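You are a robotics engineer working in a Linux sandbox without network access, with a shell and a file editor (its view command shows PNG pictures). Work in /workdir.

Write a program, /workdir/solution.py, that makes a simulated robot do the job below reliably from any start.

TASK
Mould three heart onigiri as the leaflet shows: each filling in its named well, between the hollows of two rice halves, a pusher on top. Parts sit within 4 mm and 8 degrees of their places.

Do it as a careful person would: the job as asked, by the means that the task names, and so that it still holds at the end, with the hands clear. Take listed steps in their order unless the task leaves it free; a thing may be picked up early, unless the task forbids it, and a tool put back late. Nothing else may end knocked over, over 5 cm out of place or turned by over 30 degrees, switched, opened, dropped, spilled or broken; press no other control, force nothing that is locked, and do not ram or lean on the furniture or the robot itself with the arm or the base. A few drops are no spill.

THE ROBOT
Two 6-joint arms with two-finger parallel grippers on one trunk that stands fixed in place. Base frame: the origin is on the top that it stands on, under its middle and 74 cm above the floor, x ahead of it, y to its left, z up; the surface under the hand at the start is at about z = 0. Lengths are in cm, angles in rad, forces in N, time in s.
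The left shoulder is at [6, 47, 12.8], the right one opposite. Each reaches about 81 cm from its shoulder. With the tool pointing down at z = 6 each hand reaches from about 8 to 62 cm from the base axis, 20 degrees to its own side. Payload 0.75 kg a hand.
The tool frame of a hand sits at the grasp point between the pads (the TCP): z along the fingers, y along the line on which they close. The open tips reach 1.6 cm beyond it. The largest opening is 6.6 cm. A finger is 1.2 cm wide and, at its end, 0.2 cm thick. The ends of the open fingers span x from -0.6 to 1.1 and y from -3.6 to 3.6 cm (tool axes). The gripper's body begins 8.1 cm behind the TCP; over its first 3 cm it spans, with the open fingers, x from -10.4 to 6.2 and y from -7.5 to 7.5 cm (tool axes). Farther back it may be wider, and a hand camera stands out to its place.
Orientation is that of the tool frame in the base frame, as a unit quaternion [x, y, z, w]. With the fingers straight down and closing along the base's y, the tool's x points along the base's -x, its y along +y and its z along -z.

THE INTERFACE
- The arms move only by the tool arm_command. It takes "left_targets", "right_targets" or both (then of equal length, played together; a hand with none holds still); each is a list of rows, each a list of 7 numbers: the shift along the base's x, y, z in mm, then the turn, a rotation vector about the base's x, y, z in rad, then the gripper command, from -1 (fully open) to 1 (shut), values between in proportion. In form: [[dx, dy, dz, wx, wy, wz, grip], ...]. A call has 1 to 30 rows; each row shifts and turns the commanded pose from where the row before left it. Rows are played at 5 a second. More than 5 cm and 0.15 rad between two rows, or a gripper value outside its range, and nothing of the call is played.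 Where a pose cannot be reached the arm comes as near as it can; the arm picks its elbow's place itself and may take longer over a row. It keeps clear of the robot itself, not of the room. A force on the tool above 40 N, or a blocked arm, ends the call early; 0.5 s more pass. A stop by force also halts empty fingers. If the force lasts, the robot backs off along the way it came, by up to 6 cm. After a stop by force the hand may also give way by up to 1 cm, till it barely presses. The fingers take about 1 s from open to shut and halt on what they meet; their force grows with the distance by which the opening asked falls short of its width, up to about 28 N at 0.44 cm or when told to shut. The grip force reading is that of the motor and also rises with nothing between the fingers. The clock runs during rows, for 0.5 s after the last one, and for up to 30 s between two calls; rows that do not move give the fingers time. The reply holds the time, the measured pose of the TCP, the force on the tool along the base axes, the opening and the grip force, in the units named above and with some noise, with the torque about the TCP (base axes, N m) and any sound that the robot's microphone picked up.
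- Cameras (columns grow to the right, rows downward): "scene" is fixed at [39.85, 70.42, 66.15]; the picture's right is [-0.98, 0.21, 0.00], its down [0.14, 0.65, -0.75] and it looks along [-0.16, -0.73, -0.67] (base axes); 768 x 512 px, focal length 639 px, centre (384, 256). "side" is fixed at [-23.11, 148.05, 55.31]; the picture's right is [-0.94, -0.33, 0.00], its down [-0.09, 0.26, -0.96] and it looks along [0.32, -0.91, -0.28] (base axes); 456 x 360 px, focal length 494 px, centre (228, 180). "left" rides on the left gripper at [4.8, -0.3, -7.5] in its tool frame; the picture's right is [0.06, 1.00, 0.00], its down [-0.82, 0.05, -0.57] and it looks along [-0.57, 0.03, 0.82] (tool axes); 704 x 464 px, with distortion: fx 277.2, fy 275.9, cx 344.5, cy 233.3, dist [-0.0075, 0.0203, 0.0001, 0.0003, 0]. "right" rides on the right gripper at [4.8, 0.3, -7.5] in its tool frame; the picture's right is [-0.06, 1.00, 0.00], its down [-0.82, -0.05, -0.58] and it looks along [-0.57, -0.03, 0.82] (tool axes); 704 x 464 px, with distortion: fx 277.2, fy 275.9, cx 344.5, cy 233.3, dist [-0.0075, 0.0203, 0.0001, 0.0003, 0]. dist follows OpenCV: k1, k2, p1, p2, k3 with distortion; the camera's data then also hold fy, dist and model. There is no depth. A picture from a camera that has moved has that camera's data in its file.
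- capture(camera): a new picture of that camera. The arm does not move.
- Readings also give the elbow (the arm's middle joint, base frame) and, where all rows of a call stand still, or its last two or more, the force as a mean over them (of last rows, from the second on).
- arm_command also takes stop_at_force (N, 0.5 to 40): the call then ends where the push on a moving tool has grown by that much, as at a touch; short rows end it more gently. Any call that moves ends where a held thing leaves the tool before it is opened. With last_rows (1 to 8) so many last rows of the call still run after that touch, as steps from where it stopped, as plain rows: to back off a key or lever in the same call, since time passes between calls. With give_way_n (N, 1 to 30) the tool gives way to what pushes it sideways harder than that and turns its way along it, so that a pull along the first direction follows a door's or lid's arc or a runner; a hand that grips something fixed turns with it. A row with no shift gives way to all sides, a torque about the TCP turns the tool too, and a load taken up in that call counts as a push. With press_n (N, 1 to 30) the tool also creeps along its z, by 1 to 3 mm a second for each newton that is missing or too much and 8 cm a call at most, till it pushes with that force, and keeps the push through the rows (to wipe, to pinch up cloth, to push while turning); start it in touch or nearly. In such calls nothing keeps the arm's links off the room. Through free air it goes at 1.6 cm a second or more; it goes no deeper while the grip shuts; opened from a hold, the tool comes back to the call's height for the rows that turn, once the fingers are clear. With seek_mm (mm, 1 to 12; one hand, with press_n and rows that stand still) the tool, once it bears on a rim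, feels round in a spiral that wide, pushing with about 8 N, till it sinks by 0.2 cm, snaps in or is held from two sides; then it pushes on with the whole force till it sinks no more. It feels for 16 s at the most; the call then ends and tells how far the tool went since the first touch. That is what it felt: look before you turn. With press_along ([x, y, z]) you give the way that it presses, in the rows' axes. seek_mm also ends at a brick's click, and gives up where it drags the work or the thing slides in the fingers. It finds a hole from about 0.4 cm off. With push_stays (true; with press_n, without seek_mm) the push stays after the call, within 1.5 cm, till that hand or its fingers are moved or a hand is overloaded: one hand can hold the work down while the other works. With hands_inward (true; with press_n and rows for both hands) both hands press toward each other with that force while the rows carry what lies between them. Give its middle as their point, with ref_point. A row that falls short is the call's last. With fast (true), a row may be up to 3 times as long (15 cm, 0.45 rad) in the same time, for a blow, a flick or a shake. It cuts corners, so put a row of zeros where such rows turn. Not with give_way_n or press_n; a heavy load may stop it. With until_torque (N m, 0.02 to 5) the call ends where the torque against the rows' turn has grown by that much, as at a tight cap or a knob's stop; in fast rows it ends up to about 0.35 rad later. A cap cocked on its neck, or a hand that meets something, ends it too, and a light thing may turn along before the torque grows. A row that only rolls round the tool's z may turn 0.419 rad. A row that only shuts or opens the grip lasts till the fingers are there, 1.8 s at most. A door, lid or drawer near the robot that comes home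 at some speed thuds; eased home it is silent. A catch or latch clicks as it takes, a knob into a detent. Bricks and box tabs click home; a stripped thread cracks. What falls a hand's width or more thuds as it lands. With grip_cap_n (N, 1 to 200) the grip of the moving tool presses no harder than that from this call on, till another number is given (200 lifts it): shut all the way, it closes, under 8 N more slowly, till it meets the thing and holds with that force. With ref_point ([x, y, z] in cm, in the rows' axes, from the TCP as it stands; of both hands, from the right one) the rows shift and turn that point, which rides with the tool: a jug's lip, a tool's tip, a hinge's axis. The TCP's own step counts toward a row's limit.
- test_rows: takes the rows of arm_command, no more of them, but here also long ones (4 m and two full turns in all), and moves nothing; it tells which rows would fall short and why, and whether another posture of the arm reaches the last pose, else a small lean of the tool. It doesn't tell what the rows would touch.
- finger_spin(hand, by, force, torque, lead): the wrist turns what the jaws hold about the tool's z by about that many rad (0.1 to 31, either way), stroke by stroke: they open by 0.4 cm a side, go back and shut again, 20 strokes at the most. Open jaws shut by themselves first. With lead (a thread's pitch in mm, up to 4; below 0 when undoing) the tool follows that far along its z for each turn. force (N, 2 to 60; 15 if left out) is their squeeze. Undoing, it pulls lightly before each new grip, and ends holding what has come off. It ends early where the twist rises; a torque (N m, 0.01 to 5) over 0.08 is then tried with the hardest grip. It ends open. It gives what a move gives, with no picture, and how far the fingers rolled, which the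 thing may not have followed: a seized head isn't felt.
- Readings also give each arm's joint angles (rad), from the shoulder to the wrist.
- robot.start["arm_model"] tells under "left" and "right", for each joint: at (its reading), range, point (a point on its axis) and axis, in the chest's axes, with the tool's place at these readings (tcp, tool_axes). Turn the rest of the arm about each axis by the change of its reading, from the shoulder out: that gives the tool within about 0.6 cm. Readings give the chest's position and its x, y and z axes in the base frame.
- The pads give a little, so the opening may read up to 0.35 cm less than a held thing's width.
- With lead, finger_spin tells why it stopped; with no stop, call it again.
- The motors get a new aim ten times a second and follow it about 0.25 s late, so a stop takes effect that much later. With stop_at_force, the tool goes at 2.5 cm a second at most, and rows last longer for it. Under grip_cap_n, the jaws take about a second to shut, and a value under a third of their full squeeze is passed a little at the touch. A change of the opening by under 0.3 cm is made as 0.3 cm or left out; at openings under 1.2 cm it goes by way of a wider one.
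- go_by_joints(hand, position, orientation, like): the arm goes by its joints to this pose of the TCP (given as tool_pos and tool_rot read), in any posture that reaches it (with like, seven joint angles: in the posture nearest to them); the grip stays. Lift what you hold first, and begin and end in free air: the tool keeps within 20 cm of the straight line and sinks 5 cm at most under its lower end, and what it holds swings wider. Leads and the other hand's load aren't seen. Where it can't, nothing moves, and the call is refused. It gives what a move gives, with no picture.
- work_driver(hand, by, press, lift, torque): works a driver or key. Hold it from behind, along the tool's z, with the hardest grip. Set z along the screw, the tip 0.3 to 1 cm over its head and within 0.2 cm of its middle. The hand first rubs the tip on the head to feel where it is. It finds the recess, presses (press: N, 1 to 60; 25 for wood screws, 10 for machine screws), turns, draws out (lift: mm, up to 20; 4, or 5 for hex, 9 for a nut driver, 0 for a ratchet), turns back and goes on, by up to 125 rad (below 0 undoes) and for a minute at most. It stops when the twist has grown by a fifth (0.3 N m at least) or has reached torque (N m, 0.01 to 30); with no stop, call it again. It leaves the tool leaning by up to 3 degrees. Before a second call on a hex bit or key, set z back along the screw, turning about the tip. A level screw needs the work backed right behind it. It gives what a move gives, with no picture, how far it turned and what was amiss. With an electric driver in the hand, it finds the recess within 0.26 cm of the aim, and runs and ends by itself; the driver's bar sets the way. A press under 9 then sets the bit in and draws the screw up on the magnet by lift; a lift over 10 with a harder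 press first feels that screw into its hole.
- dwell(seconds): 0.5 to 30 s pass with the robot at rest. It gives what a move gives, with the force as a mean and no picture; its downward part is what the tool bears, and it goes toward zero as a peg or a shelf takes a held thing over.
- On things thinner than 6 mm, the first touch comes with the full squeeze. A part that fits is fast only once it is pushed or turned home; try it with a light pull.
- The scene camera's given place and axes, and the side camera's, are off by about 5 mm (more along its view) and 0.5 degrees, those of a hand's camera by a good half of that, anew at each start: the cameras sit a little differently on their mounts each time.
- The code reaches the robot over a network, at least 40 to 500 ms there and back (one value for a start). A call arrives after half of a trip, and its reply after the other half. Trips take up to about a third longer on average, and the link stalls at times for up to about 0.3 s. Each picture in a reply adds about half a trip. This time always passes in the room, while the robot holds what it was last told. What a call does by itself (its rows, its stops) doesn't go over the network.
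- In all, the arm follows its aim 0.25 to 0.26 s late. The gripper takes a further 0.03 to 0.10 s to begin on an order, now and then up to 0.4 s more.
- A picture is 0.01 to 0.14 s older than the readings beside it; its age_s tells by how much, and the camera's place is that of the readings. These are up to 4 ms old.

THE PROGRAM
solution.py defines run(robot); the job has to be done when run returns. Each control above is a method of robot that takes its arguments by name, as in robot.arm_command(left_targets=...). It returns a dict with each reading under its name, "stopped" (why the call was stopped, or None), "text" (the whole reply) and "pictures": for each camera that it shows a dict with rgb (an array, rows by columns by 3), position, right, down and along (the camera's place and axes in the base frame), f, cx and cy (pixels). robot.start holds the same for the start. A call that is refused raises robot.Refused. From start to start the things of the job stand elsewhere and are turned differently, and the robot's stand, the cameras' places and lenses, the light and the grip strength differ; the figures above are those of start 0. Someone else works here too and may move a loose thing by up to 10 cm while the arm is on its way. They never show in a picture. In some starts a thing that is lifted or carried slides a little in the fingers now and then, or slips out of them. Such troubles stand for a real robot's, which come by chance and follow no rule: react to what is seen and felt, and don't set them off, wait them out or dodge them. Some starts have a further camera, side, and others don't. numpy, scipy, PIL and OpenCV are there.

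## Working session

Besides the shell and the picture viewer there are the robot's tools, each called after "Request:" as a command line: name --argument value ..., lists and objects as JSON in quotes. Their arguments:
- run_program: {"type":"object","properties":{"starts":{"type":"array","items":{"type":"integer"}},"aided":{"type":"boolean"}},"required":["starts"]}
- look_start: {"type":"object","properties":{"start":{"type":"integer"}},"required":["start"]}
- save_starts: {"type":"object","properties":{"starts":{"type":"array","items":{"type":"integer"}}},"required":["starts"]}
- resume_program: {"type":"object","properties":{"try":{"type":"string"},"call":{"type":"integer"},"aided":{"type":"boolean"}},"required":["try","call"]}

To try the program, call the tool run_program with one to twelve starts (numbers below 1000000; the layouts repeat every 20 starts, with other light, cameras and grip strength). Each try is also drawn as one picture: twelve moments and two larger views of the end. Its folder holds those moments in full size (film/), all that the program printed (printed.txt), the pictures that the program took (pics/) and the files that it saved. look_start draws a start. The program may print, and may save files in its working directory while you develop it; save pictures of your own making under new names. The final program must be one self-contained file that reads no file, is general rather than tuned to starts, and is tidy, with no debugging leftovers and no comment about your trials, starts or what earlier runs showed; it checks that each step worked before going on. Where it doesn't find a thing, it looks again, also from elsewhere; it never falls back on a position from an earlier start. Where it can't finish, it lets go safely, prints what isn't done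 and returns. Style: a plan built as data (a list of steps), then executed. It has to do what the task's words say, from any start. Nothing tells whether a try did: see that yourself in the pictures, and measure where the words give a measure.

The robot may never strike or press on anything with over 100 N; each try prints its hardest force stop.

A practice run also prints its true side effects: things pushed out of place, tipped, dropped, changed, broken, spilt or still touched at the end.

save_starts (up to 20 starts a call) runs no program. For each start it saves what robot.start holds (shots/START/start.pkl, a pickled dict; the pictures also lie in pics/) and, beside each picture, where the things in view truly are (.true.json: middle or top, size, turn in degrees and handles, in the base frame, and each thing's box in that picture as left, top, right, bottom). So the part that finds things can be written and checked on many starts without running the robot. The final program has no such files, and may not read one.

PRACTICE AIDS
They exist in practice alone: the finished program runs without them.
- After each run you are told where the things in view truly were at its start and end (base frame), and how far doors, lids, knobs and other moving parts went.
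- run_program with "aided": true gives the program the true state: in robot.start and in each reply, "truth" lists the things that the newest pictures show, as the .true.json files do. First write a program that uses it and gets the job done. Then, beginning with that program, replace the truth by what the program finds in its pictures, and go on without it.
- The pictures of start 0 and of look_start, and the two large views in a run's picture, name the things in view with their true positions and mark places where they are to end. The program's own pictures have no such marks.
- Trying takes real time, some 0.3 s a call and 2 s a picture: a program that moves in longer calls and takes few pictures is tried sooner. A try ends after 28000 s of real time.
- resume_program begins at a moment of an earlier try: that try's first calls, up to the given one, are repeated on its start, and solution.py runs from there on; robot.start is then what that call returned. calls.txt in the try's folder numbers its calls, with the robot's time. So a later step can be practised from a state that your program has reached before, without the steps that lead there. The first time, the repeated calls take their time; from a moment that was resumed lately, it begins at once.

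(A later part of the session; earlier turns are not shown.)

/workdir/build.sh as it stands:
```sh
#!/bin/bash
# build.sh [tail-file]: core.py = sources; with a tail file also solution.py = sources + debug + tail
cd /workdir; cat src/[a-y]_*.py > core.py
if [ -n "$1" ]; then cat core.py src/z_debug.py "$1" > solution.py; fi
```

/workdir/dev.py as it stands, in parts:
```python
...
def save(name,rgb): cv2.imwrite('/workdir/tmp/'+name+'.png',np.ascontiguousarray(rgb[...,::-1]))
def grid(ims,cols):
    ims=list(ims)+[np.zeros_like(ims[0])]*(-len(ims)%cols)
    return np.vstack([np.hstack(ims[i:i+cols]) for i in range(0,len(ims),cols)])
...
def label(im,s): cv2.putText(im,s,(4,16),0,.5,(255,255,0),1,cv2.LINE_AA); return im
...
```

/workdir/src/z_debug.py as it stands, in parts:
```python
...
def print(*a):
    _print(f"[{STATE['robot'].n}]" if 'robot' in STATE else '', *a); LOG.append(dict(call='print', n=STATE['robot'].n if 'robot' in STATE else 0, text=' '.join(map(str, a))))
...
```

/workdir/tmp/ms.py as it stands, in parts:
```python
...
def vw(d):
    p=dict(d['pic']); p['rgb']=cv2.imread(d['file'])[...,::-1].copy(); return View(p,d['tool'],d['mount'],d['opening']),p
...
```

```bash
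cd /workdir; cat src/g_belief.py src/h_job.py; echo ------; cat src/z_debug.py; echo -----; cat tmp/t1.py
```

```text
# ---------------------------------------------------------------- what is known, and how surely

MISFIT = np.r_[0.03, 0.03, 0.05, deg([0.2, 0.2, 0.3])]


class Belief:
    """One Kalman filter on the arms' errors and the things' poses, six numbers for each."""

    def __init__(self):
        self.entries, self.covariance = [], np.zeros((0, 0))

    def rows(self, entry):
        first = 6 * self.entries.index(entry)
        return slice(first, first + 6)

    def loosen(self, entry, spread, kept=1.0):
        """Makes an entry less sure by that spread, and keeps that share of its former doubt."""
        if entry not in self.entries:
            self.entries.append(entry)
            self.covariance = np.pad(self.covariance, (0, 6))
        rows = self.rows(entry)
        self.covariance[rows] *= kept
        self.covariance[:, rows] *= kept
        self.covariance[rows, rows] += np.diag(spread) ** 2

    def forget(self, entry):
        keep = np.delete(np.arange(len(self.covariance)), self.rows(entry))
        self.covariance = self.covariance[np.ix_(keep, keep)]
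        self.entries.remove(entry)

    def slopes(self, arm, things):
        """How the poses of the tool and of the things follow from the entries."""
        slopes = np.zeros((1 + len(things), 6, len(self.covariance)))
        for error, block in arm.error_slopes().items():
            slopes[0, :, self.rows(error)] = block
        for k, thing in enumerate(things, start=1):
            slopes[k, :, self.rows(thing)] = np.eye(6)
        return slopes

    def doubt(self, arm, thing):
        """The spread of a thing's place and of its turn, as seen from the hand."""
        hand, own = self.slopes(arm, [thing])
        relative = own - hand
        relative[:3] -= np.cross(hand[3:].T, thing.at - arm.tool[:3, 3]).T
        spread = np.sqrt(np.diag(relative @ self.covariance @ relative.T))
        return length(spread[:3]), spread[5]

    def learn(self, arm, view, things, others, needed):
        """Learns from the things that a picture shows as expected, and returns them."""
        starts = {thing: copy(thing) for thing in things}
        for thing, start in starts.items():
            place, yaw = self.doubt(arm, thing)
            if place > 0.01 * length(thing.at - view.camera[:3, 3]):
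                view.search(start, [other for other in things + others if other is not thing],
                            min(2.5 * place, 3), min(2.5 * yaw, 0.3))
        while things:
            view.tool, fitted = arm.tool, [copy(starts[thing]) for thing in things]
            slopes = np.vstack(self.slopes(arm, things))
            shared = self.covariance @ slopes.T
            misfit = np.diag(np.r_[np.zeros(6), np.tile(MISFIT, len(things))]) ** 2
            pull, stiffness = view.fit(fitted, [thing.pose for thing in things],
                                       slopes @ shared + misfit, others)
            for thing, result in zip(things, fitted):
                thing.support = result.support
            worst = min(things, key=lambda thing: thing.support)
            if worst.support >= needed:
                for entry, step in zip(self.entries, (shared @ pull).reshape(-1, 6)):
                    entry.shift(step)
                self.covariance -= shared @ stiffness @ shared.T
                self.covariance = (self.covariance + self.covariance.T) / 2
                break
            things = [thing for thing in things if thing is not worst]
        view.tool = arm.tool
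        return things


# ---------------------------------------------------------------- the job

Step = namedtuple("Step", "part well side seat")
Grasp = namedtuple("Grasp", "part pinch pose spin")

UPPER_SEAT = WELL_FLOOR + RICE_HEIGHT
PLAN = ([Step("lower half", well, "left", WELL_FLOOR) for well in WELLS]
        + [Step(well, well, "right", UPPER_SEAT - HOLLOW_DEPTH) for well in WELLS]
        + [Step("upper half", well, "left", UPPER_SEAT) for well in WELLS]
        + [Step("pusher", well, "right", UPPER_SEAT + RICE_HEIGHT) for well in WELLS])

SOUGHT = {"left": [RICE], "right": [PUSHER, *FILLINGS.values()]}
STATIONS = [(32, 4), (34, 20), (34, 36), (24, 28), (42, 28), (34, 48), (24, 10), (42, 10), (32, -6)]
NEWLY_FOUND = np.array([1.5, 1.5, 0.1, 0, 0, 0.2])
NUDGED = np.array([0.15, 0.15, 0, 0, 0, 0.04])
SEATING = np.array([0.2, 0.2, 0.3, 0.08, 0.08, 0.05])
SLIDES = lattice((-0.9, 0.9, 61), (0, 0, 1), (-0.3, 0.9, 41))
SEEN, SIGHT_RANGE, ATTEMPTS = 0.45, 45, 6


def name_of(view, thing):
    """Tells the halves apart by the shade of the hollow, and the fillings by their colour."""
    if thing.shape is RICE:
        hollow = view.mean("pale", thing, circle(0.7)[0] + Z * RICE_HEIGHT)
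        around = view.mean("pale", thing, 0.72 * heart()[0] + Z * RICE_HEIGHT)
        return "lower half" if hollow < 0.91 * around else "upper half"
    if thing.shape.kind == "filling":
        return max(FILLINGS, key=lambda name: view.mean(name, thing, circle(0.4)[0] + Z))
    return thing.shape.kind


class Hold:
    """A part between the fingers: where it came from, and how it lies in the tool frame."""

    def __init__(self, arm, view, part):
        self.arm, self.part, self.width, self.origin = arm, part, arm.opening, part.pose
        points, self.normals = view.trace(part)
        self.points = apply(inverse(view.tool), points)
        self.pose = self.gripped = inverse(view.tool) @ part.pose

    def tool_for(self, pose):
        return pose @ inverse(self.pose)

    def check(self, view):
        """Makes sure that the part is still held, and follows it where it has slid."""
        if abs(self.arm.opening - self.width) > 0.5:
            raise Trouble(f"the {self.part} has slipped out")
        slides = SLIDES @ view.tool[:3, :3].T
        scores = view.sharpness(apply(view.tool, self.points), self.normals, slides)
        best = np.argmax(scores - 0.25 * length(slides) - 0.2 * slides[:, 2])
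        self.score, self.pose = scores[best], frame(SLIDES[best]) @ self.gripped
        self.part.pose = view.tool @ self.pose


class Job:
    def __init__(self, robot, plan):
        self.robot, self.steps, self.belief = robot, list(plan), Belief()
        self.arms = {side: Arm(robot, side, self.belief) for side in SOUGHT}
        self.mould, self.loose, self.seated, self.hold = None, [], {}, None

    def obstacles(self, *but):
        things = list(self.loose)
        if self.mould:
            things += [self.mould] + [Thing(part.name, part.shape, self.mould.pose @ part.pose)
                                      for part in self.seated.values()]
        return [thing for thing in things if thing not in but]

    def forget(self, thing):
        self.belief.forget(thing)
        if thing is self.mould:
            self.mould = None
        else:
            self.loose.remove(thing)

    def learn(self, arm, view):
        """Learns from the known things that should be in view; returns those that are missing."""
        held = [self.hold.part] if self.hold else []
        solids, expected = view.solids(self.obstacles() + held), []
        for thing in self.obstacles():
            if thing is self.mould or thing in self.loose and thing.shape in SOUGHT[arm.side]:
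                view.outline(thing, solids)
                near = length(thing.at - view.camera[:3, 3]) < SIGHT_RANGE
                if near and thing.shown > (0.12 if thing is self.mould else 0.3):
                    expected.append(thing)
        found = self.belief.learn(arm, view, expected, self.obstacles(*expected) + held, SEEN)
        return [thing for thing in expected if thing not in found]

    def sight(self, arm, wanted):
        """Takes a picture to correct what is known, and makes sure that a thing is still there."""
        view = arm.look()
        if self.hold:
            self.hold.check(view)
        if wanted in self.learn(arm, view):
            self.forget(wanted)
            raise Trouble(f"the {wanted} is not where it was")
        return view

    def discover(self, arm, view, shape):
        """Adds the things of that shape which the picture shows and which are not yet known."""
        floor, radius, needed = (0, 6, 0.5) if shape is MOULD else (TRAY_FLOOR, shape.radius, 0.88)
        for x, y, _ in view.spots(shape, self.obstacles()):
            thing = Thing(shape.kind, shape, upright(x, y, floor, 0))
            view.search(thing, self.obstacles(), radius, np.pi)
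            view.outline(thing, view.solids(self.obstacles()))
            thing.name = name_of(view, thing)
            if (thing.shown < needed or length(thing.at - view.camera[:3, 3]) > SIGHT_RANGE
                    or FILLINGS.get(thing.name, shape) is not shape):
                continue
            self.belief.loosen(thing, NEWLY_FOUND * [1, 1, floor > 0, 1, 1, 1])
            if not self.belief.learn(arm, view, [thing], self.obstacles(), needed):
                self.belief.forget(thing)
            elif shape is MOULD:
                self.mould = thing
                return
            else:
                thing.name = name_of(view, thing)
                self.loose.append(thing)

    def take_stock(self, arm, view):
        for thing in self.learn(arm, view):
            if thing.shown > 0.6:
                self.forget(thing)
        if not self.mould:
            self.discover(arm, view, MOULD)
        for shape in SOUGHT[arm.side] if self.mould else ():
            self.discover(arm, view, shape)

    def well(self, step, height, spin=0.0):
        """A pose over the step's well; for a filling, over the hollow as it was seen to lie."""
        x, y, _ = WELLS[step.well]
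        if step.part in FILLINGS:
            x, y, _ = self.seated["lower half", step.well].at
        return self.mould.pose @ upright(x, y, height, spin)

    def inspect(self, view, step, part):
        """The part as it is seen to lie in the step's well, in the mould's frame."""
        view = view.through(apply(self.mould.pose, heart(MOUTH, WELLS[step.well] + Z * RIM)[0]))
        probe = Thing(part.name, SHADED_RICE if part.shape is RICE else part.shape, part.pose)
        if step.part in FILLINGS:
            view.search(probe, [], 2, 0)
        view.fit([probe], [probe.pose], np.diag(np.r_[np.zeros(6), SEATING]) ** 2, [])
        probe.pose = inverse(self.mould.pose) @ probe.pose
        return probe
------


# ================================================================ DEBUG
import pickle, time, traceback, sys
np.set_printoptions(precision=2, suppress=True, linewidth=200)
LOG = []
STATE = {}
_print = print
def print(*a):
    _print(f"[{STATE['robot'].n}]" if 'robot' in STATE else '', *a); LOG.append(dict(call='print', n=STATE['robot'].n if 'robot' in STATE else 0, text=' '.join(map(str, a))))
def shape_of(n): return MOULD if 'mould' in n else TRAY if 'tray' in n else RICE if 'rice' in n else PUSHER if 'pusher' in n else FILLING if 'filling' in n else None
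class Spy:
    def __init__(s, robot):
        s.robot = robot; s.start = robot.start; s.Refused = robot.Refused; s.n = 0; s.t = 0; s.truth = robot.start.get('truth'); STATE['robot'] = s
        LOG.append(dict(call='start', n=0, start={k: v for k, v in robot.start.items() if k != 'pictures'}, pics={c: {k: v for k, v in p.items() if k != 'rgb'} for c, p in robot.start['pictures'].items()}))
    def __getattr__(s, name):
        def call(**kw):
            r = getattr(s.robot, name)(**kw); s.n += 1
            s.t = r.get('time_s', s.t)
            if r.get('truth'): s.truth = r['truth']
            f = sys._getframe(1); where = []
            while f and len(where) < 8:
                if f.f_code.co_name != 'new': where.append(f'{f.f_code.co_name}')
                f = f.f_back
            e = dict(n=s.n, call=name, kw=kw, where=where, t=s.t, r={k: v for k, v in r.items() if k != 'pictures'})
            if name == 'capture': e['pic'] = {k: v for k, v in r['pictures'][kw['camera']].items() if k != 'rgb'}; STATE['cap'] = e
            STATE['last'] = e
            LOG.append(e); return r
        return call
def snap(job):
    held = job.hold.part if job.hold else None
    ths = job.loose + job.trays + [t for t in (job.mould, held) if t] + [t for t, _ in job.seated]
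    return [dict(name=t.name, kind=t.shape.kind, pose=t.pose.copy(), support=t.support, shown=t.shown, held=t is held) for t in ths]
def wrap(cls, name, after):
    old = getattr(cls, name)
    def new(self, *a, **k):
        r = None
        try:
            r = old(self, *a, **k); return r
        finally: after(self, r, *a, **k)
    setattr(cls, name, new)
def after_follow(arm, r, postures):
    STATE['last'].update(target=np.array(postures[-1]), posture=arm.posture.copy(), aim=arm.aim.copy(), lag=arm.lag.terms.copy(), way=arm.way.copy(), side=arm.side,
                   miss=gap(arm.chain.pose(arm.posture), arm.chain.pose(postures[-1])))
wrap(Arm, 'follow', after_follow)
def after_settle(arm, r, goal, *a): STATE['last'].setdefault('settled', gap(arm.tool, goal))
wrap(Arm, 'settle', after_settle)
def note(arm):
    job = STATE['job']
    STATE['cap'].update(things=snap(job), tool=arm.tool, mount=arm.mount, nominal=arm.nominal_mount, opening=arm.opening, offset=arm.offset.copy(), doubt=arm.doubt.copy(), side=arm.side, mount_support=arm.mount_support,
        in_hand=job.hold.traced.pose.copy() if job.hold else None, held_support=job.hold.traced.support if job.hold else None)
def after_look(arm, r): note(arm); STATE['cap']['before'] = dict(things=STATE['cap']['things'], tool=arm.tool, doubt=arm.doubt.copy())
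wrap(Arm, 'look', after_look)
for nm in [n for n in dir(Job) if n.startswith('sight') or n in ('discover', 'inspect')]: wrap(Job, nm, lambda job, r, arm, *a, **k: note(arm))
def after_check(hold, r, view):
    note(hold.arm); last = getattr(hold, 'last', hold.traced.pose)
    if abs(last - hold.traced.pose).max() > 0: print('   slid', gap(hold.traced.pose, last) * [1, 1, 1, 57, 57, 57], round(hold.traced.support, 2))
    hold.last = hold.traced.pose
wrap(Hold, 'check', after_check)
def after_hold(hold, r, *a): hold.last = hold.traced.pose
wrap(Hold, '__init__', after_hold)
wrap(Job, '__init__', lambda job, r, *a: STATE.update(job=job))
def after_choose(job, g, arm, step):
    STATE['line'] = 't=%.0f %s>%s' % (job.robot.t, step.part, step.well) + ('' if g is None else ' h%.0f t%.0f' % (np.degrees(g.pinch.heading), 180 - np.degrees(tilt_of(g.pose))))
    LOG.append(dict(call='choose', n=job.robot.n, step=tuple(step), grasp=None if g is None else dict(pose=g.pose, heading=g.pinch.heading, part=g.part.pose.copy())))
wrap(Job, 'choose', after_choose)
def after_place(job, r, arm, step, *a):
    T = job.robot.truth; line = STATE['line']
    m = [t for t in T or [] if 'mould' in t['name']]
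    if m:
        M = upright(*m[0]['centre'][:2], 0, deg(m[0]['yaw'])); got = []
        for t in T:
            p = apply(inverse(M), t['centre']) - WELLS[step.well]
            if length(p[:2]) < 3 and shape_of(t['name']) not in (MOULD, TRAY, None): got.append((p[2], ' | %s yaw %d tilt %d' % (p, round(np.degrees(wrapped(deg(t['yaw'] - m[0]['yaw'])))), t['tilt'])))
        if got: line += max(got)[1]
    LOG.append(dict(call='placed', n=job.robot.n, step=tuple(step), line=line))
    if STATE.get('verbose', True): print(line)
wrap(Job, 'place', after_place)
def true_survey(job, arm):
    for x, y in STATIONS[:3 if not getattr(arm, 'surveyed', 0) else 2]:
        view = job.station(arm, x, y)
        if (x, y) == STATIONS[0]: mould_view = view, arm.posture, arm.doubt
    arm.surveyed = 1
    T = [t for e in LOG[-12:] if e['call'] == 'capture' and e['kw']['camera'] == arm.side for t in e['r']['truth']]
    mine = lambda t: (t.shape is RICE or t.shape is TRAY and t.at[1] > 0) == (arm.side == 'left')
    job.loose = [t for t in job.loose if not mine(t)]; job.trays = [t for t in job.trays if not mine(t)]
    for t in T:
        s = shape_of(t['name'])
        if s is None: continue
        flip = t['tilt'] > 90
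        name = s.kind if s in (MOULD, PUSHER, TRAY) else t['name'].split()[0] if s is FILLING else 'upper half' if flip else 'lower half'
        N = Thing(name, s, upright(*t['centre'][:2], t['foot_top_z'][0], deg(t['yaw'] - 180 * flip)))
        if s is MOULD: job.mould = N
        elif mine(N) and N.at[2] < 0.9 and not any(o.shape is s and length(o.at - N.at) < 1 for o in job.loose + job.trays): (job.trays if s is TRAY else job.loose).append(N)
    view, posture, arm.doubt = mould_view; now, arm.posture = arm.posture, posture
    view.search(job.mould, [], 3.5, SWING); arm.fit(view, [job.mould], [], (16, 12, 9, 7, 5, 3, 2.5)); arm.posture = now; arm.doubt = arm.doubt + 0.3 * HAND_DOUBT
def debug_run(robot, plan=None):
    t0 = time.time()
    try: Job(Spy(robot)).carry_out(plan or PLAN)
    except Exception: traceback.print_exc(file=sys.stdout)
    pickle.dump(LOG, open('log.pkl', 'wb')); print('real %.0f sim %.0f' % (time.time() - t0, STATE['robot'].t))
-----
Job.survey = true_survey
def run(robot): debug_run(robot)
```

```bash
cd /workdir; cat old6/h_job_old.py; echo ------; cat dev.py
```

```text
# ---------------------------------------------------------------- the job

Step = namedtuple("Step", "part well side seat")
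Grasp = namedtuple("Grasp", "part pinch pose")

UPPER_SEAT = WELL_FLOOR + RICE_HEIGHT
PLAN = ([Step("lower half", well, "left", WELL_FLOOR) for well in WELLS]
        + [Step(well, well, "right", UPPER_SEAT - HOLLOW_DEPTH) for well in WELLS]
        + [Step("upper half", well, "left", UPPER_SEAT) for well in WELLS]
        + [Step("pusher", well, "right", UPPER_SEAT + RICE_HEIGHT) for well in WELLS])

STATIONS = [(32, 10), (34, 37), (34, 30), (34, 44), (24, 22), (42, 22), (32, 0)]
SLIDE = np.array([0.4, 0.03, 0.4, 0.02, 0.2, 0.03])
SEEN, SWING, ATTEMPTS = 0.45, deg(15), 5


class Hold:
    """A part between the fingers: where it came from, and how it lies in the tool frame."""

    def __init__(self, arm, view, part):
        self.arm, self.part, self.width = arm, part, arm.opening
        self.origin, self.offset = part.pose, arm.offset
        self.traced = Thing(part.name, view.trace(part), inverse(view.tool) @ part.pose)

    def tool_for(self, pose):
        return pose @ inverse(self.traced.pose)

    def check(self, view):
        """Makes sure that the part is still held, and follows it where it has slid."""
        if abs(self.arm.opening - self.width) > 0.5:
            raise Trouble(f"the {self.part} has slipped out")
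        view, slid = view.from_hand(), copy(self.traced)
        view.fit({self.traced: FIXED}, FIXED, reaches=(3,))
        if self.traced.support < 0.7:
            view.fit({slid: SLIDE}, FIXED, reaches=(20, 14, 9, 6, 4, 3))
            if slid.support > self.traced.support + 0.2:
                self.traced = slid
        self.follow()

    def follow(self):
        self.part.pose = self.arm.tool @ self.traced.pose


class Job:
    def __init__(self, robot):
        self.robot = robot
        self.arms = {side: Arm(robot, side) for side in ("left", "right")}
        self.mould, self.trays, self.loose, self.seated = None, [], [], []
        self.hold = None

    def obstacles(self, but=None):
        for thing, local in self.seated:
            thing.pose = self.mould.pose @ local
        things = self.loose + [self.mould] + [thing for thing, _ in self.seated]
        return [thing for thing in things if thing not in (None, but)]

    def travel(self, arm, goal, but=None):
        top = max([RIM] + [thing.at[2] + thing.shape.height for thing in self.obstacles()])
        below = arm.tool[2, 3] - self.hold.part.at[2] if self.hold else TIP[2]
        arm.travel(goal, top + below + 2.0, self.obstacles(but))

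    def park(self, arm):
        self.travel(arm, frame((25, 42 * arm.outward, 18), pointing(np.pi, 0)))

    def station(self, arm, x, y):
        axes = pointing(-arm.outward * np.pi / 2, deg(30))
        self.travel(arm, frame((x, y * arm.outward, 24), axes))
        return arm.look()

    def well(self, step, height):
        return self.mould.pose @ frame(WELLS[step.well] + Z * height)

    def choose(self, arm, step):
        """The part and the grip that are easiest both on the tray and at the well."""
        best, least = None, np.inf
        parts = [thing for thing in self.loose if thing.name == step.part]
        handling, everything = HANDLING[parts[0].shape.kind], self.obstacles()
        for pinch in handling.pinches:
            for tilt in deg(np.arange(5, 41, 5)):
                pose = grip_pose(pinch, tilt, handling.tips)
                release = release_height(pose, pinch.width + handling.release, step.seat)
                cost = pinch.cost + (tilt / 0.35) ** 2 + 4 * (release - step.seat) + max(
                    arm.strain(self.well(step, z) @ pose, everything) for z in (release, RIM + 1.5))
                for part in parts if cost < least else ():
                    others, pick = self.obstacles(part), part.pose @ pose
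                    beside = distance_to(others, apply(pick, fingers(handling.opening)))
                    roll = arm.posture_for(pick)[5] - arm.posture_for(self.well(step, RIM) @ pose)[5]
                    total = cost + arm.strain(pick, others) + 10 * max(0.8 - beside, 0) + abs(roll) / 3
                    if total < least:
                        best, least = Grasp(part, pinch, pose), total
        if best is None:
            raise Trouble(f"no grip brings the {step.part} to the {step.well} well")
        return best

    def sight_part(self, arm, part, radius):
        """Finds the part again near where it was; its neighbours help to tell the hand's lean."""
        view, before, group = arm.look(), part.at.copy(), [part]
        afar = radius > 1
        view.search(part, self.obstacles(part), radius, SWING * afar)
        for thing in self.loose + self.trays:
            distance = length(thing.at - before)
            if thing is not part and distance < 18:
                thing.pose = frame(part.at - before) @ thing.pose
                view.outline(thing, view.solids([part]))
                if thing.shown > (0.15 if thing.shape is TRAY else 0.4):
                    group.append(thing)
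                    if afar:
                        view.search(thing, self.obstacles(thing), 1 + 0.12 * distance, SWING)
        others = [thing for thing in self.obstacles() if thing not in group]
        arm.fit(view, group, others, (14, 10, 7, 5, 3, 2.5) if afar else (7, 5, 3, 2.5))
        if part.support < SEEN:
            raise Trouble(f"the {part} is not where it was")
        return view

    def sight_mould(self, arm, radius=0.0):
        """Finds the mould again near where it was, past what the hand holds."""
        view = arm.look()
        held = [self.hold.part] if self.hold else []
        if held:
            self.hold.check(view)
        if radius:
            view.search(self.mould, self.loose + held, radius, SWING)
        for reaches in [(16, 12), (9, 7)] * bool(radius) + [(7, 5, 3, 2.5)]:
            arm.fit(view, [self.mould], self.obstacles(self.mould) + held, reaches)
            if held:
                self.hold.follow()
        if self.mould.support < SEEN:
            raise Trouble("the mould is not where it was")
        return view

    def pick(self, arm, grasp):
        part, handling = grasp.part, HANDLING[grasp.part.shape.kind]

        def goal(up):
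            return raised(part.pose @ grasp.pose, up)

        arm.set_opening(handling.opening)
        self.travel(arm, goal(8), part)
        self.sight_part(arm, part, 3.5)
        arm.settle(goal(2.2))
        self.sight_part(arm, part, 0.8)
        arm.settle(goal(1.2))
        for _ in range(3):
            arm.settle(goal(0), 3)
            self.sight_part(arm, part, 0.3)
            if arm.error(goal(0)) < 2:
                break
        arm.squeeze(handling.force)
        if abs(arm.opening - grasp.pinch.width) > 0.5:
            raise Trouble(f"the fingers did not get the {part}")
        self.hold = Hold(arm, self.sight_part(arm, part, 0.3), part)
        self.loose.remove(part)
        arm.settle(raised(arm.tool, 2.5))
        self.hold.check(arm.look())

    def place(self, arm, step):
        hold = self.hold
        opening = hold.width + HANDLING[hold.part.shape.kind].release

        def goal(height):
            return hold.tool_for(self.well(step, height))

        self.travel(arm, goal(RIM + 4.5))
        self.sight_mould(arm, 3.5)
        arm.settle(arm.within_reach(goal(RIM + 1.6)))
        self.sight_mould(arm)
        for _ in range(3):
            arm.settle(goal(RIM + 0.45), 3)
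            self.sight_mould(arm)
            if arm.error(goal(RIM + 0.45)) < 1.6:
                break
        release = release_height(hold.tool_for(np.eye(4)), opening, step.seat)
        if release < RIM - 1.5:
            arm.settle(goal(release + 0.8), 2)
        for _ in range(2):
            arm.settle(goal(release), 3)
            self.sight_mould(arm)
            if arm.error(goal(release)) < 1.8:
                break
        arm.set_opening(opening)
        self.hold = None
        self.seated.append((hold.part, frame(WELLS[step.well] + Z * step.seat)))
        arm.look()
        arm.settle(arm.within_reach(raised(arm.tool, RIM + 4 - release)))
        arm.set_opening(WIDE_OPEN)
        self.sight_mould(arm, 0.8)

    def put_back(self):
        """Sets the held part down where it came from."""
        hold, arm = self.hold, self.hold.arm
        self.travel(arm, hold.tool_for(raised(hold.origin, 4)))
        arm.offset = hold.offset
        hold.check(arm.look())
        arm.settle(hold.tool_for(raised(hold.origin, 1)), 2)
        arm.settle(hold.tool_for(raised(hold.origin, 0.1)), 2)
        arm.set_opening(hold.width + 1)

    def let_go(self, arm):
        """Leaves the hand empty, open and above everything."""
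        try:
            if self.hold and abs(arm.opening - self.hold.width) < 0.5:
                self.put_back()
        except Trouble as trouble:
            print(trouble)
        self.hold = None
        if arm.grip == 1:
            arm.set_opening(arm.opening + 0.7)
        arm.settle(arm.within_reach(raised(arm.tool, max(12 - arm.tool[2, 3], 0))))
        arm.set_opening(WIDE_OPEN)

    def perform(self, step):
        arm, known = self.arms[step.side], any(thing.name == step.part for thing in self.loose)
        for attempt in range(ATTEMPTS):
            try:
                if attempt or not known:
                    self.survey(arm)
                self.pick(arm, self.choose(arm, step))
                self.place(arm, step)
                return True
            except Trouble as trouble:
                print(trouble)
                self.let_go(arm)
        return False

    def carry_out(self, plan):
        for arm in self.arms.values():
            arm.view_of(self.robot.start["pictures"][arm.side])
        working = "right"
        for step in plan:
            if step.side != working:
                self.park(self.arms[working])
                working = step.side
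            if not self.perform(step):
                break
        self.park(self.arms[working])
------
import json,pickle,time
from core import *
import core
np.set_printoptions(precision=2,suppress=True,linewidth=200)
def nominal(side):
    s=1 if side=='left' else -1
    return frame([4.78,-0.3*s,-7.48],Rotation.from_euler('xyz',[-35.1,0,90-3.42*s],degrees=True).as_matrix())
def loadpic(path):
    d=json.load(open(path+'.json')); d['rgb']=cv2.imread(path+'.png')[...,::-1].copy(); return d
def mkview(pic,side,mount=None,opening=6.6):
    return View(pic,camera_pose(pic)@inverse(nominal(side)),nominal(side) if mount is None else mount,opening)
def shape_of(n): return MOULD if 'mould' in n else None if 'tray' in n else RICE if 'rice' in n else PUSHER if 'pusher' in n else FILLINGS[n.split()[0]] if 'filling' in n else None
def true_things(truth):
    out=[]
    for t in truth:
        s=shape_of(t['name'])
        if s is None: continue
        T=Thing(t['name'],s,upright(*t['centre'][:2],t['foot_top_z'][0],deg(t['yaw']-(180 if t['tilt']>90 else 0)))); T.flip=t['tilt']>90; T.true=T.pose.copy(); out.append(T)
    return out
def truth(s): return json.load(open(f'/workdir/shots/{s%20}/pics/000_scene.true.json'))['things']
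def draw(v,things,k=2,fingers=False,pic=None):
    im=cv2.resize(np.uint8(np.clip(v.rgb if pic is None else pic['rgb'],0,255)),None,fx=k,fy=k,interpolation=cv2.INTER_CUBIC); sol=v.solids(things)
    for t in things:
        for cue,P,N in v.outline(t,sol):
            for u in v.pixels(P): cv2.circle(im,tuple(int(round(x)) for x in (u+.5)*k-.5),1,(0,255,0) if t.support>0.5 else (0,0,255),-1)
    if fingers:
        for sg in (-1,1): cv2.polylines(im,[np.int32(v.pixels(v.finger(FINGER_BODY,sg))*k)],True,(255,255,0))
    return im
def save(name,rgb): cv2.imwrite('/workdir/tmp/'+name+'.png',np.ascontiguousarray(rgb[...,::-1]))
def grid(ims,cols):
    ims=list(ims)+[np.zeros_like(ims[0])]*(-len(ims)%cols)
    return np.vstack([np.hstack(ims[i:i+cols]) for i in range(0,len(ims),cols)])
def startpkl(s): return pickle.load(open(f'/workdir/shots/{s%20}/start.pkl','rb'))
def chain_of(st,side):
    return Chain(st['arm_model'][side],frame(st['chest position'],Rotation.from_matrix(np.array(st['chest axes']).T).as_matrix()))
import glob,os
SHAPES={'mould':MOULD,'pusher':PUSHER,'lower half':RICE,'upper half':RICE,**FILLINGS}
def loadrun(name):
    L=pickle.load(open(f'/workdir/runs/{name}/log.pkl','rb')); caps=[e for e in L if e['call']=='capture']
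    files=[f for f in sorted(glob.glob(f'/workdir/runs/{name}/pics/*.png')) if not os.path.basename(f).startswith('000')]
    for e,f in zip(caps,files): e['file']=f
    return L,caps
def picof(e):
    p=dict(e['pic']); p['rgb']=cv2.imread(e['file'])[...,::-1].copy(); return p
def viewof(e): return View(picof(e),e['tool'],e['mount'],e['opening'])
def thingsof(e):
    out=[]
    for d in e['things']:
        if d['name']=='tray': continue
        t=Thing(d['name'],SHAPES[d['name']],d['pose'].copy()); t.support=d['support']; t.held=d['held']; out.append(t)
    return out
def label(im,s): cv2.putText(im,s,(4,16),0,.5,(255,255,0),1,cv2.LINE_AA); return im
def showcaps(name,idx,cols=2,k=1,out='v',crop=None):
    L,caps=loadrun(name); ims=[]
    for i in idx:
        e=caps[i]
        im=draw(viewof(e),thingsof(e),k,True,picof(e)) if 'things' in e else cv2.resize(picof(e)['rgb'],None,fx=k,fy=k)
        if crop: im=np.ascontiguousarray(im[int(crop[0]*k):int(crop[1]*k),int(crop[2]*k):int(crop[3]*k)])
        ims.append(label(im,f"{name} {i} n={e['n']} "+' '.join(e['where'][1:4])))
    save(out,grid(ims,cols)); return ims
def plots(series,cols=3,w=520,h=360,out='v'):
    ims=[]
    for title,sets in series:
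        im=np.full((h,w,3),255,np.uint8); X_=np.concatenate([s[0] for s in sets]); Y_=np.concatenate([s[1] for s in sets])
        x0,x1,y0,y1=X_.min(),X_.max()+1e-9,Y_.min(),Y_.max()+1e-9
        f=lambda x,y:(int(40+(x-x0)/(x1-x0)*(w-50)),int(h-25-(y-y0)/(y1-y0)*(h-50)))
        for t in np.linspace(0,1,5):
            a=f(x0+t*(x1-x0),y0); cv2.line(im,a,(a[0],25),(225,)*3); cv2.putText(im,'%.3g'%(x0+t*(x1-x0)),(a[0]-15,h-8),0,.38,(0,0,0))
            a=f(x0,y0+t*(y1-y0)); cv2.line(im,a,(w-10,a[1]),(225,)*3); cv2.putText(im,'%.3g'%(y0+t*(y1-y0)),(0,a[1]+4),0,.38,(0,0,0))
        for k,s in enumerate(sets):
            c=[(220,0,0),(0,0,220),(0,160,0),(200,120,0),(160,0,160),(0,160,160),(90,90,90)][k%7]; P=[f(x,y) for x,y in zip(s[0],s[1])]
            for p in P: cv2.circle(im,p,2,c,-1)
            if len(s)>2: cv2.polylines(im,[np.int32(P)],False,c)
        cv2.putText(im,title,(45,16),0,.5,(0,0,0)); ims.append(im)
    save(out,grid(ims,cols))
def torques(c,q,r,side):
    F=np.array(r.get(side+'_mean force',r[side+'_contact_force'])); return c.jacobian(q).T@np.r_[np.array(r[side+'_contact_force'])/100,r[side+'_ft_torque']]
def true_pose(t):
    flip=t['tilt']>90
    return upright(*t['centre'][:2],t['centre'][2]-t['size'][2]/2,deg(t['yaw']-180*flip))
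def held_report(name,lo=0,hi=10**9,only=None):
    L,caps=loadrun(name)
    for i,e in enumerate(caps):
        if not lo<=e['n']<=hi or 'things' not in e: continue
        H=[d for d in e['things'] if d['held']]
        if not H or only and H[0]['kind']!=only: continue
        H=H[0]; T=[t for t in e['r']['truth'] if 'foot_top_z' in t]
        c=apply(H['pose'],Z*SHAPES[H['name']].height/2)
        M=[d for d in e['things'] if d['name']=='mould'][0]; TM=[t for t in T if 'mould' in t['name']]
        cand=[t for t in T if shape_of(t['name']) is SHAPES[H['name']]]
        if not cand: print(i,e['n'],H['name'],'not in truth'); continue
        t=min(cand,key=lambda t:length(np.array(t['centre'])-c))
        atm='sight_mould' in e['where'] and TM
        if atm:
            est=apply(inverse(M['pose']),c); tr=apply(inverse(true_pose(TM[0])),t['centre']); err=apply(frame(axes=(inverse(e['tool'])@M['pose'])[:3,:3]),tr-est)
            w=min(WELLS.values(),key=lambda w:length((w-tr)[:2]))
            print(i,e['n'],H['name'][:6],'true',tr-w,'true-est',tr-est,'in tool',err,'tilt',t['tilt'],'est tilt %.0f'%np.degrees(tilt_of(H['pose'])),'sup %.2f w %.2f'%(e['held_support'],e['opening']),'msup %.2f'%M['support'])
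        else: print(i,e['n'],H['name'][:6],e['where'][2],'dz %.2f'%(t['centre'][2]-c[2]),'tilt',t['tilt'],'sup %.2f w %.2f'%(e['held_support'],e['opening']))
def calls(name,lo,hi,what=None):
    L,caps=loadrun(name); idx={e['n']:i for i,e in enumerate(caps)}
    for e in L:
        if not lo<=e['n']<=hi: continue
        if e['call']=='print': print('     >>',e['text'][:200]); continue
        if 'r' not in e: continue
        r=e['r']; w=' '.join(x for x in e['where'] if x not in('send','follow','look','perform','carry_out','debug_run','run'))
        if e['call']=='capture':
            s='PIC %d '%idx[e['n']]+(str(e['offset'][2:5]*[1,57.3,57.3])+' doubt '+str(e['doubt'][2:5]*[1,57.3,57.3]) if 'offset' in e else '')
        else:
            side='left' if 'left_targets' in e['kw'] else 'right'
            s='%2d rows'%len(e['kw'].get(side+'_targets',[]))+' %s w%.2f F%s'%(np.array(r[side+'_tool_pos']),r[side+'_grip_width'],np.array(r[side+'_contact_force']).round(0))+(' miss %s'%(e['miss'][:3]) if 'miss' in e else '')+(' STOP' if r['stopped'] else '')
        tr=''
        if what and r.get('truth'):
            for t in r['truth']:
                if 'tilt' in t and what(t): tr+=' | %s %s y%.0f t%d'%(t['name'][:6],t['centre'],t['yaw'],t['tilt'])
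        print(e['n'],'%.1f'%e['t'],w[:28].ljust(28),s,tr)

class Replay:
    """stands in for the robot: gives the logged pictures of a run"""
    def __init__(s,name):
        s.L,s.caps=loadrun(name); s.start=dict(s.L[0]['start']); s.start['pictures']={}
        for c,p in s.L[0]['pics'].items():
            s.start['pictures'][c]=dict(p,rgb=cv2.imread(f'/workdir/runs/{name}/pics/000_{c}.png')[...,::-1].copy())
    def view(s,arm,e):
        arm.opening=e['opening']; arm.grip=-1 if e['opening']>6.5 else 0
        return arm.view_of(picof(e))
```

```bash
cd /workdir; cat tmp/replay.py; echo ------; cat tmp/ms.py; echo -----; cat tmp/disc.py; echo ----; cat tmp/fake.py
```

```text
from dev import *
import sys
def tr(e): return [t for t in e['r']['truth'] if 'foot_top_z' in t and shape_of(t['name'])]
def dump(): DUMP.append(dict(name=name,i=i,tool=v.tool,mount=v.mount,opening=v.opening,mould=J.mould.pose,sup=J.mould.support,step=tuple(step),file=e['file'],pic=e['pic'],truth=tr(e),held=None if not J.hold else (part.name,arm.tool@J.hold.pose),seated={k:(t.name,t.pose) for k,t in J.seated.items()}))
DUMP=[]
for name in sys.argv[1:]:
    R=Replay(name); J=Job(R,PLAN); print(name); keep=[]
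    for arm in J.arms.values(): arm.view_of(R.start['pictures'][arm.side])
    chooses=[e for e in R.L if e['call']=='choose']
    for i,e in enumerate(R.caps):
        arm=J.arms[e['side']]; v=R.view(arm,e); H=[d for d in e['things'] if d['held']]
        if 'station' in e['where']: J.hold=None; J.take_stock(arm,v); continue
        ch=[c for c in chooses if c['n']<e['n']][-1]; step=Step(*ch['step'])
        if 'sight_part' in e['where']:
            J.hold=None; part=min(J.loose,key=lambda t:length(t.at-ch['grasp']['part'][:3,3]))
            if length(part.at-ch['grasp']['part'][:3,3])>3:
                d=min(e['things'],key=lambda d:length(d['pose'][:3,3]-ch['grasp']['part'][:3,3])); part=Thing(d['name'],SHAPES[d['name']],d['pose'].copy()); J.loose.append(part); J.belief.loosen(part,NEWLY_FOUND)
            squeezed=i+1<len(R.caps) and any(d['held'] for d in R.caps[i+1]['things'])
            if squeezed: J.belief.loosen(part,NUDGED)
            miss=J.learn(arm,v)
            if miss: print('   miss',i,[(t.name,round(t.support,2),round(t.shown,2),t is part) for t in miss])
            if part.shape.kind=='filling' and not squeezed and v.tool[2,3]<6: part.pose=part.pose@upright(0,0,0,v.best_spin(part)); J.belief.loosen(part,np.r_[.1,.1,0,0,0,.1])
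            if squeezed: J.hold=Hold(arm,v,part); J.forget(part); print('%3d %-10s pts%d'%(i,part.name,len(J.hold.points)),end=' '); cnt=0; keep+=['\n',name[9:],str(i),part.name[:3]]
            continue
        if H and J.hold:
            p0=J.hold.pose.copy()
            try: J.hold.check(v)
            except Trouble as t: print(t); J.hold=None; continue
            keep.append('%.2f'%J.hold.score+('' if length(gap(J.hold.pose,J.hold.gripped)[:3])<.07 else str((J.hold.pose-J.hold.gripped)[[0,2],3])))
            if 'sight_mould' not in e['where']: continue
            miss=J.learn(arm,v); dump(); T=tr(e); TM=[t for t in T if 'mould' in t['name']]; c=apply(arm.tool@J.hold.pose,Z*part.shape.height/2)
            cand=[t for t in T if shape_of(t['name']) is part.shape]; cnt+=1
            if TM and cand and (cnt==1 or J.mould in miss or i+1==len(R.caps) or not any(d['held'] for d in R.caps[i+1]['things'])):
                t=min(cand,key=lambda t:length(np.array(t['centre'])-c)); d=apply(inverse(true_pose(TM[0])),t['centre'])-apply(inverse(J.mould.pose),c)
                print('(%+.2f %+.2f %+.2f m%.2f/%.2f%s)'%(*d,J.mould.support,J.mould.shown,' MISS' if J.mould in miss else ''),end=' ')
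            continue
        J.hold=None
        if 'sight_mould' in e['where'] and not H:
            miss=J.learn(arm,v); dump(); part.pose=J.mould.pose@upright(*WELLS[step.well][:2],step.seat,yaw_of(inverse(J.mould.pose)@part.pose)*(step.part in FILLINGS))
            p=J.inspect(v,step,part); J.seated[step.part,step.well]=p; T=tr(e); TM=[t for t in T if 'mould' in t['name']]
            est=apply(p.pose,Z*p.shape.height/2)-WELLS[step.well]
            loc=[(apply(inverse(true_pose(TM[0])),t['centre'])-WELLS[step.well],t['tilt']) for t in T if shape_of(t['name']) is part.shape]; loc=[l for l in loc if length(l[0][:2])<3]
            print('| est',est,'t%.0f s%.2f/%.2f'%(np.degrees(tilt_of(p.pose)),p.support,p.shown),'true',*(max(loc,key=lambda l:l[0][2]) if loc else ''))
    open('tmp/keep_'+name,'w').write(' '.join(keep)+'\n')
    pickle.dump(DUMP,open(f'tmp/dump_{name}.pkl','wb')); DUMP=[]
------
from dev import *
def vw(d):
    p=dict(d['pic']); p['rgb']=cv2.imread(d['file'])[...,::-1].copy(); return View(p,d['tool'],d['mount'],d['opening']),p
D=[d for s in (0,1,2,4,8,16) for d in pickle.load(open(f'tmp/dump_006_start{s}.pkl','rb'))]
if __name__=='__main__':
  ims=[]; used=set()
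  for d in sorted(D,key=lambda d:d['sup']):
    if (d['name'],d['step'][0]) in used: continue
    used.add((d['name'],d['step'][0])); v,p=vw(d); M=Thing('mould',MOULD,d['mould']); oth=[Thing(n,SHAPES[n],d['mould']@q) for n,q in d['seated'].values()]+([Thing('h',SHAPES[d['held'][0]],d['held'][1])] if d['held'] else [])
    im=p['rgb'].copy()
    for c,P,N in v.outline(M,v.solids(oth)):
        m,f=v.edges(c.cue,P,N,2.5)
        for u,mm,ff in zip(v.pixels(P),m,f): cv2.circle(im,tuple(np.int32(u.round())),1,(0,255,0) if ff and abs(mm)<1.8 else (255,255,0) if ff else (0,0,255),-1)
    ims.append(label(im[:400],f"{d['name']} {d['i']} {d['sup']:.2f}"))
    if len(ims)==4: break
  save('v',grid(ims,2))
-----
from dev import *
import sys; ims=[]
for name in sys.argv[1:]:
    R=Replay(name); J=Job(R,PLAN)
    for arm in J.arms.values(): arm.view_of(R.start['pictures'][arm.side])
    st=[(i,e) for i,e in enumerate(R.caps) if 'station' in e['where']]
    for side in ('left','right'):
        arm=J.arms[side]
        for i,e in [x for x in st if x[1]['side']==side][:3]:
            t0=time.time(); v=R.view(arm,e); J.take_stock(arm,v); T=[t for t in e['r']['truth'] if 'foot_top_z' in t and shape_of(t['name'])]
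            out=''
            for t in J.obstacles():
                if t is not J.mould and t.shape not in SOUGHT[side]: continue
                u=min(T,key=lambda u:length(np.array(u['centre'][:2])-t.at[:2])); g=gap(t.pose,true_pose(u))
                ok=shape_of(u['name']) is t.shape and (t.shape is not RICE or (u['tilt']>90)==(t.name=='upper half')) and length(g[:2])<2
                out+=' %s%s(%.1f %d s%.2f'%(t.name[:2],'' if ok else '!!!',length(g[:3]),np.degrees(g[5]),t.support)
                if t.shape is RICE: out+=' h%.2f'%(v.mean("pale", t, circle(0.7)[0] + Z * RICE_HEIGHT)/v.mean("pale", t, 0.72*heart()[0] + Z * RICE_HEIGHT))
                out+=')'
            if side=='right' and i==[x for x in st if x[1]['side']==side][0][0] or i==0: ims.append(draw(v,J.obstacles(),2,pic=picof(e))[:460,380:1060])
            print(name[4:],side[0],i,'%.1fs'%(time.time()-t0),out)
save('v',grid([ims[k] for k in (0,3,7,10)],2))
----
# dry run of planning without the simulator
import sys; sys.path.insert(0,'/workdir')
import solution as S, numpy as np, pickle, json, time
class Fake:
    Refused=RuntimeError
    def __init__(s,k):
        s.start=pickle.load(open(f'/workdir/shots/{k}/start.pkl','rb')); s.start['truth']=json.load(open(f'/workdir/shots/{k}/pics/000_scene.true.json'))['things']
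for k in map(int,sys.argv[1:]):
    job=S.Job(S.Spy(Fake(k))); rows=[]
    for t in job.robot.truth:
        s = S.shape_of(t['name'])
        if s in (None,S.TRAY): continue
        flip = t['tilt'] > 90
        name = s.kind if s in (S.MOULD, S.PUSHER) else t['name'].split()[0] if s is S.FILLING else 'upper half' if flip else 'lower half'
        N = S.Thing(name, s, S.upright(*t['centre'][:2], t['foot_top_z'][0], S.deg(t['yaw'] - 180 * flip)))
        if s is S.MOULD: job.mould=N
        else: job.loose.append(N)
    def follow(arm,postures): arm.posture=np.array(postures[-1]); rows.append(len(postures))
    S.Arm.follow=follow; S.Arm.look=lambda a:None; working='right'; out=[]; t=time.time()
    try:
      for i,step in enumerate(S.PLAN):
        arm=job.arms[step.side]
        if step.side!=working: job.park(job.arms[working]); working=step.side
        if i in (0,3):
            for st in S.STATIONS: job.station(arm,*st)
        g=job.choose(arm,step); h=S.HANDLING[g.part.shape.kind]; rel=S.release_height(g.pose,g.pinch.width+h.release,step.seat)
        job.travel(arm,S.raised(g.part.pose@g.pose,8),g.part); arm.posture=arm.posture_for(S.raised(g.part.pose@g.pose,2.5)); job.hold=g; job.loose.remove(g.part); g.part.pose=S.raised(g.part.pose,2.5)
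        job.travel(arm,job.well(step,S.RIM+4.5)@g.pose); arm.posture=arm.posture_for(arm.within_reach(job.well(step,S.RIM+4)@g.pose))
        job.seated.append((g.part,S.frame(S.WELLS[step.well]+S.Z*step.seat))); job.hold=None
        out.append('%4.0f/%2.0f/%.1f'%(np.degrees(S.wrapped(g.pinch.heading)),180-np.degrees(S.tilt_of(g.pose)),rel))
      job.park(arm)
    except Exception as e: out.append(repr(e))
    print(k,' '.join(out),'rows',sum(rows),'%.0fs'%(time.time()-t),flush=True)
```

```bash
cd /workdir; ./build.sh; cat > tmp/lip.py <<'E'
import sys; sys.path.insert(0,'.'); sys.path.insert(0,'tmp')
from ms import *
ims=[]; used=set()
for d in sorted(D,key=lambda d:d['sup']):
    if (d['name'],d['step'][0]) in used: continue
    used.add((d['name'],d['step'][0])); v,p=vw(d)
    im=p['rgb'].copy(); ims.append(label(im,f"{d['name']} {d['i']} {d['sup']:.2f}"))
    if len(ims)==4: break
save('v',grid(ims,2))
print(len(D), np.percentile([d['sup'] for d in D],[0,1,5,25,50]))
E
python tmp/lip.py
```

```text
393 [0.49 0.56 0.62 0.73 0.8 ]
```

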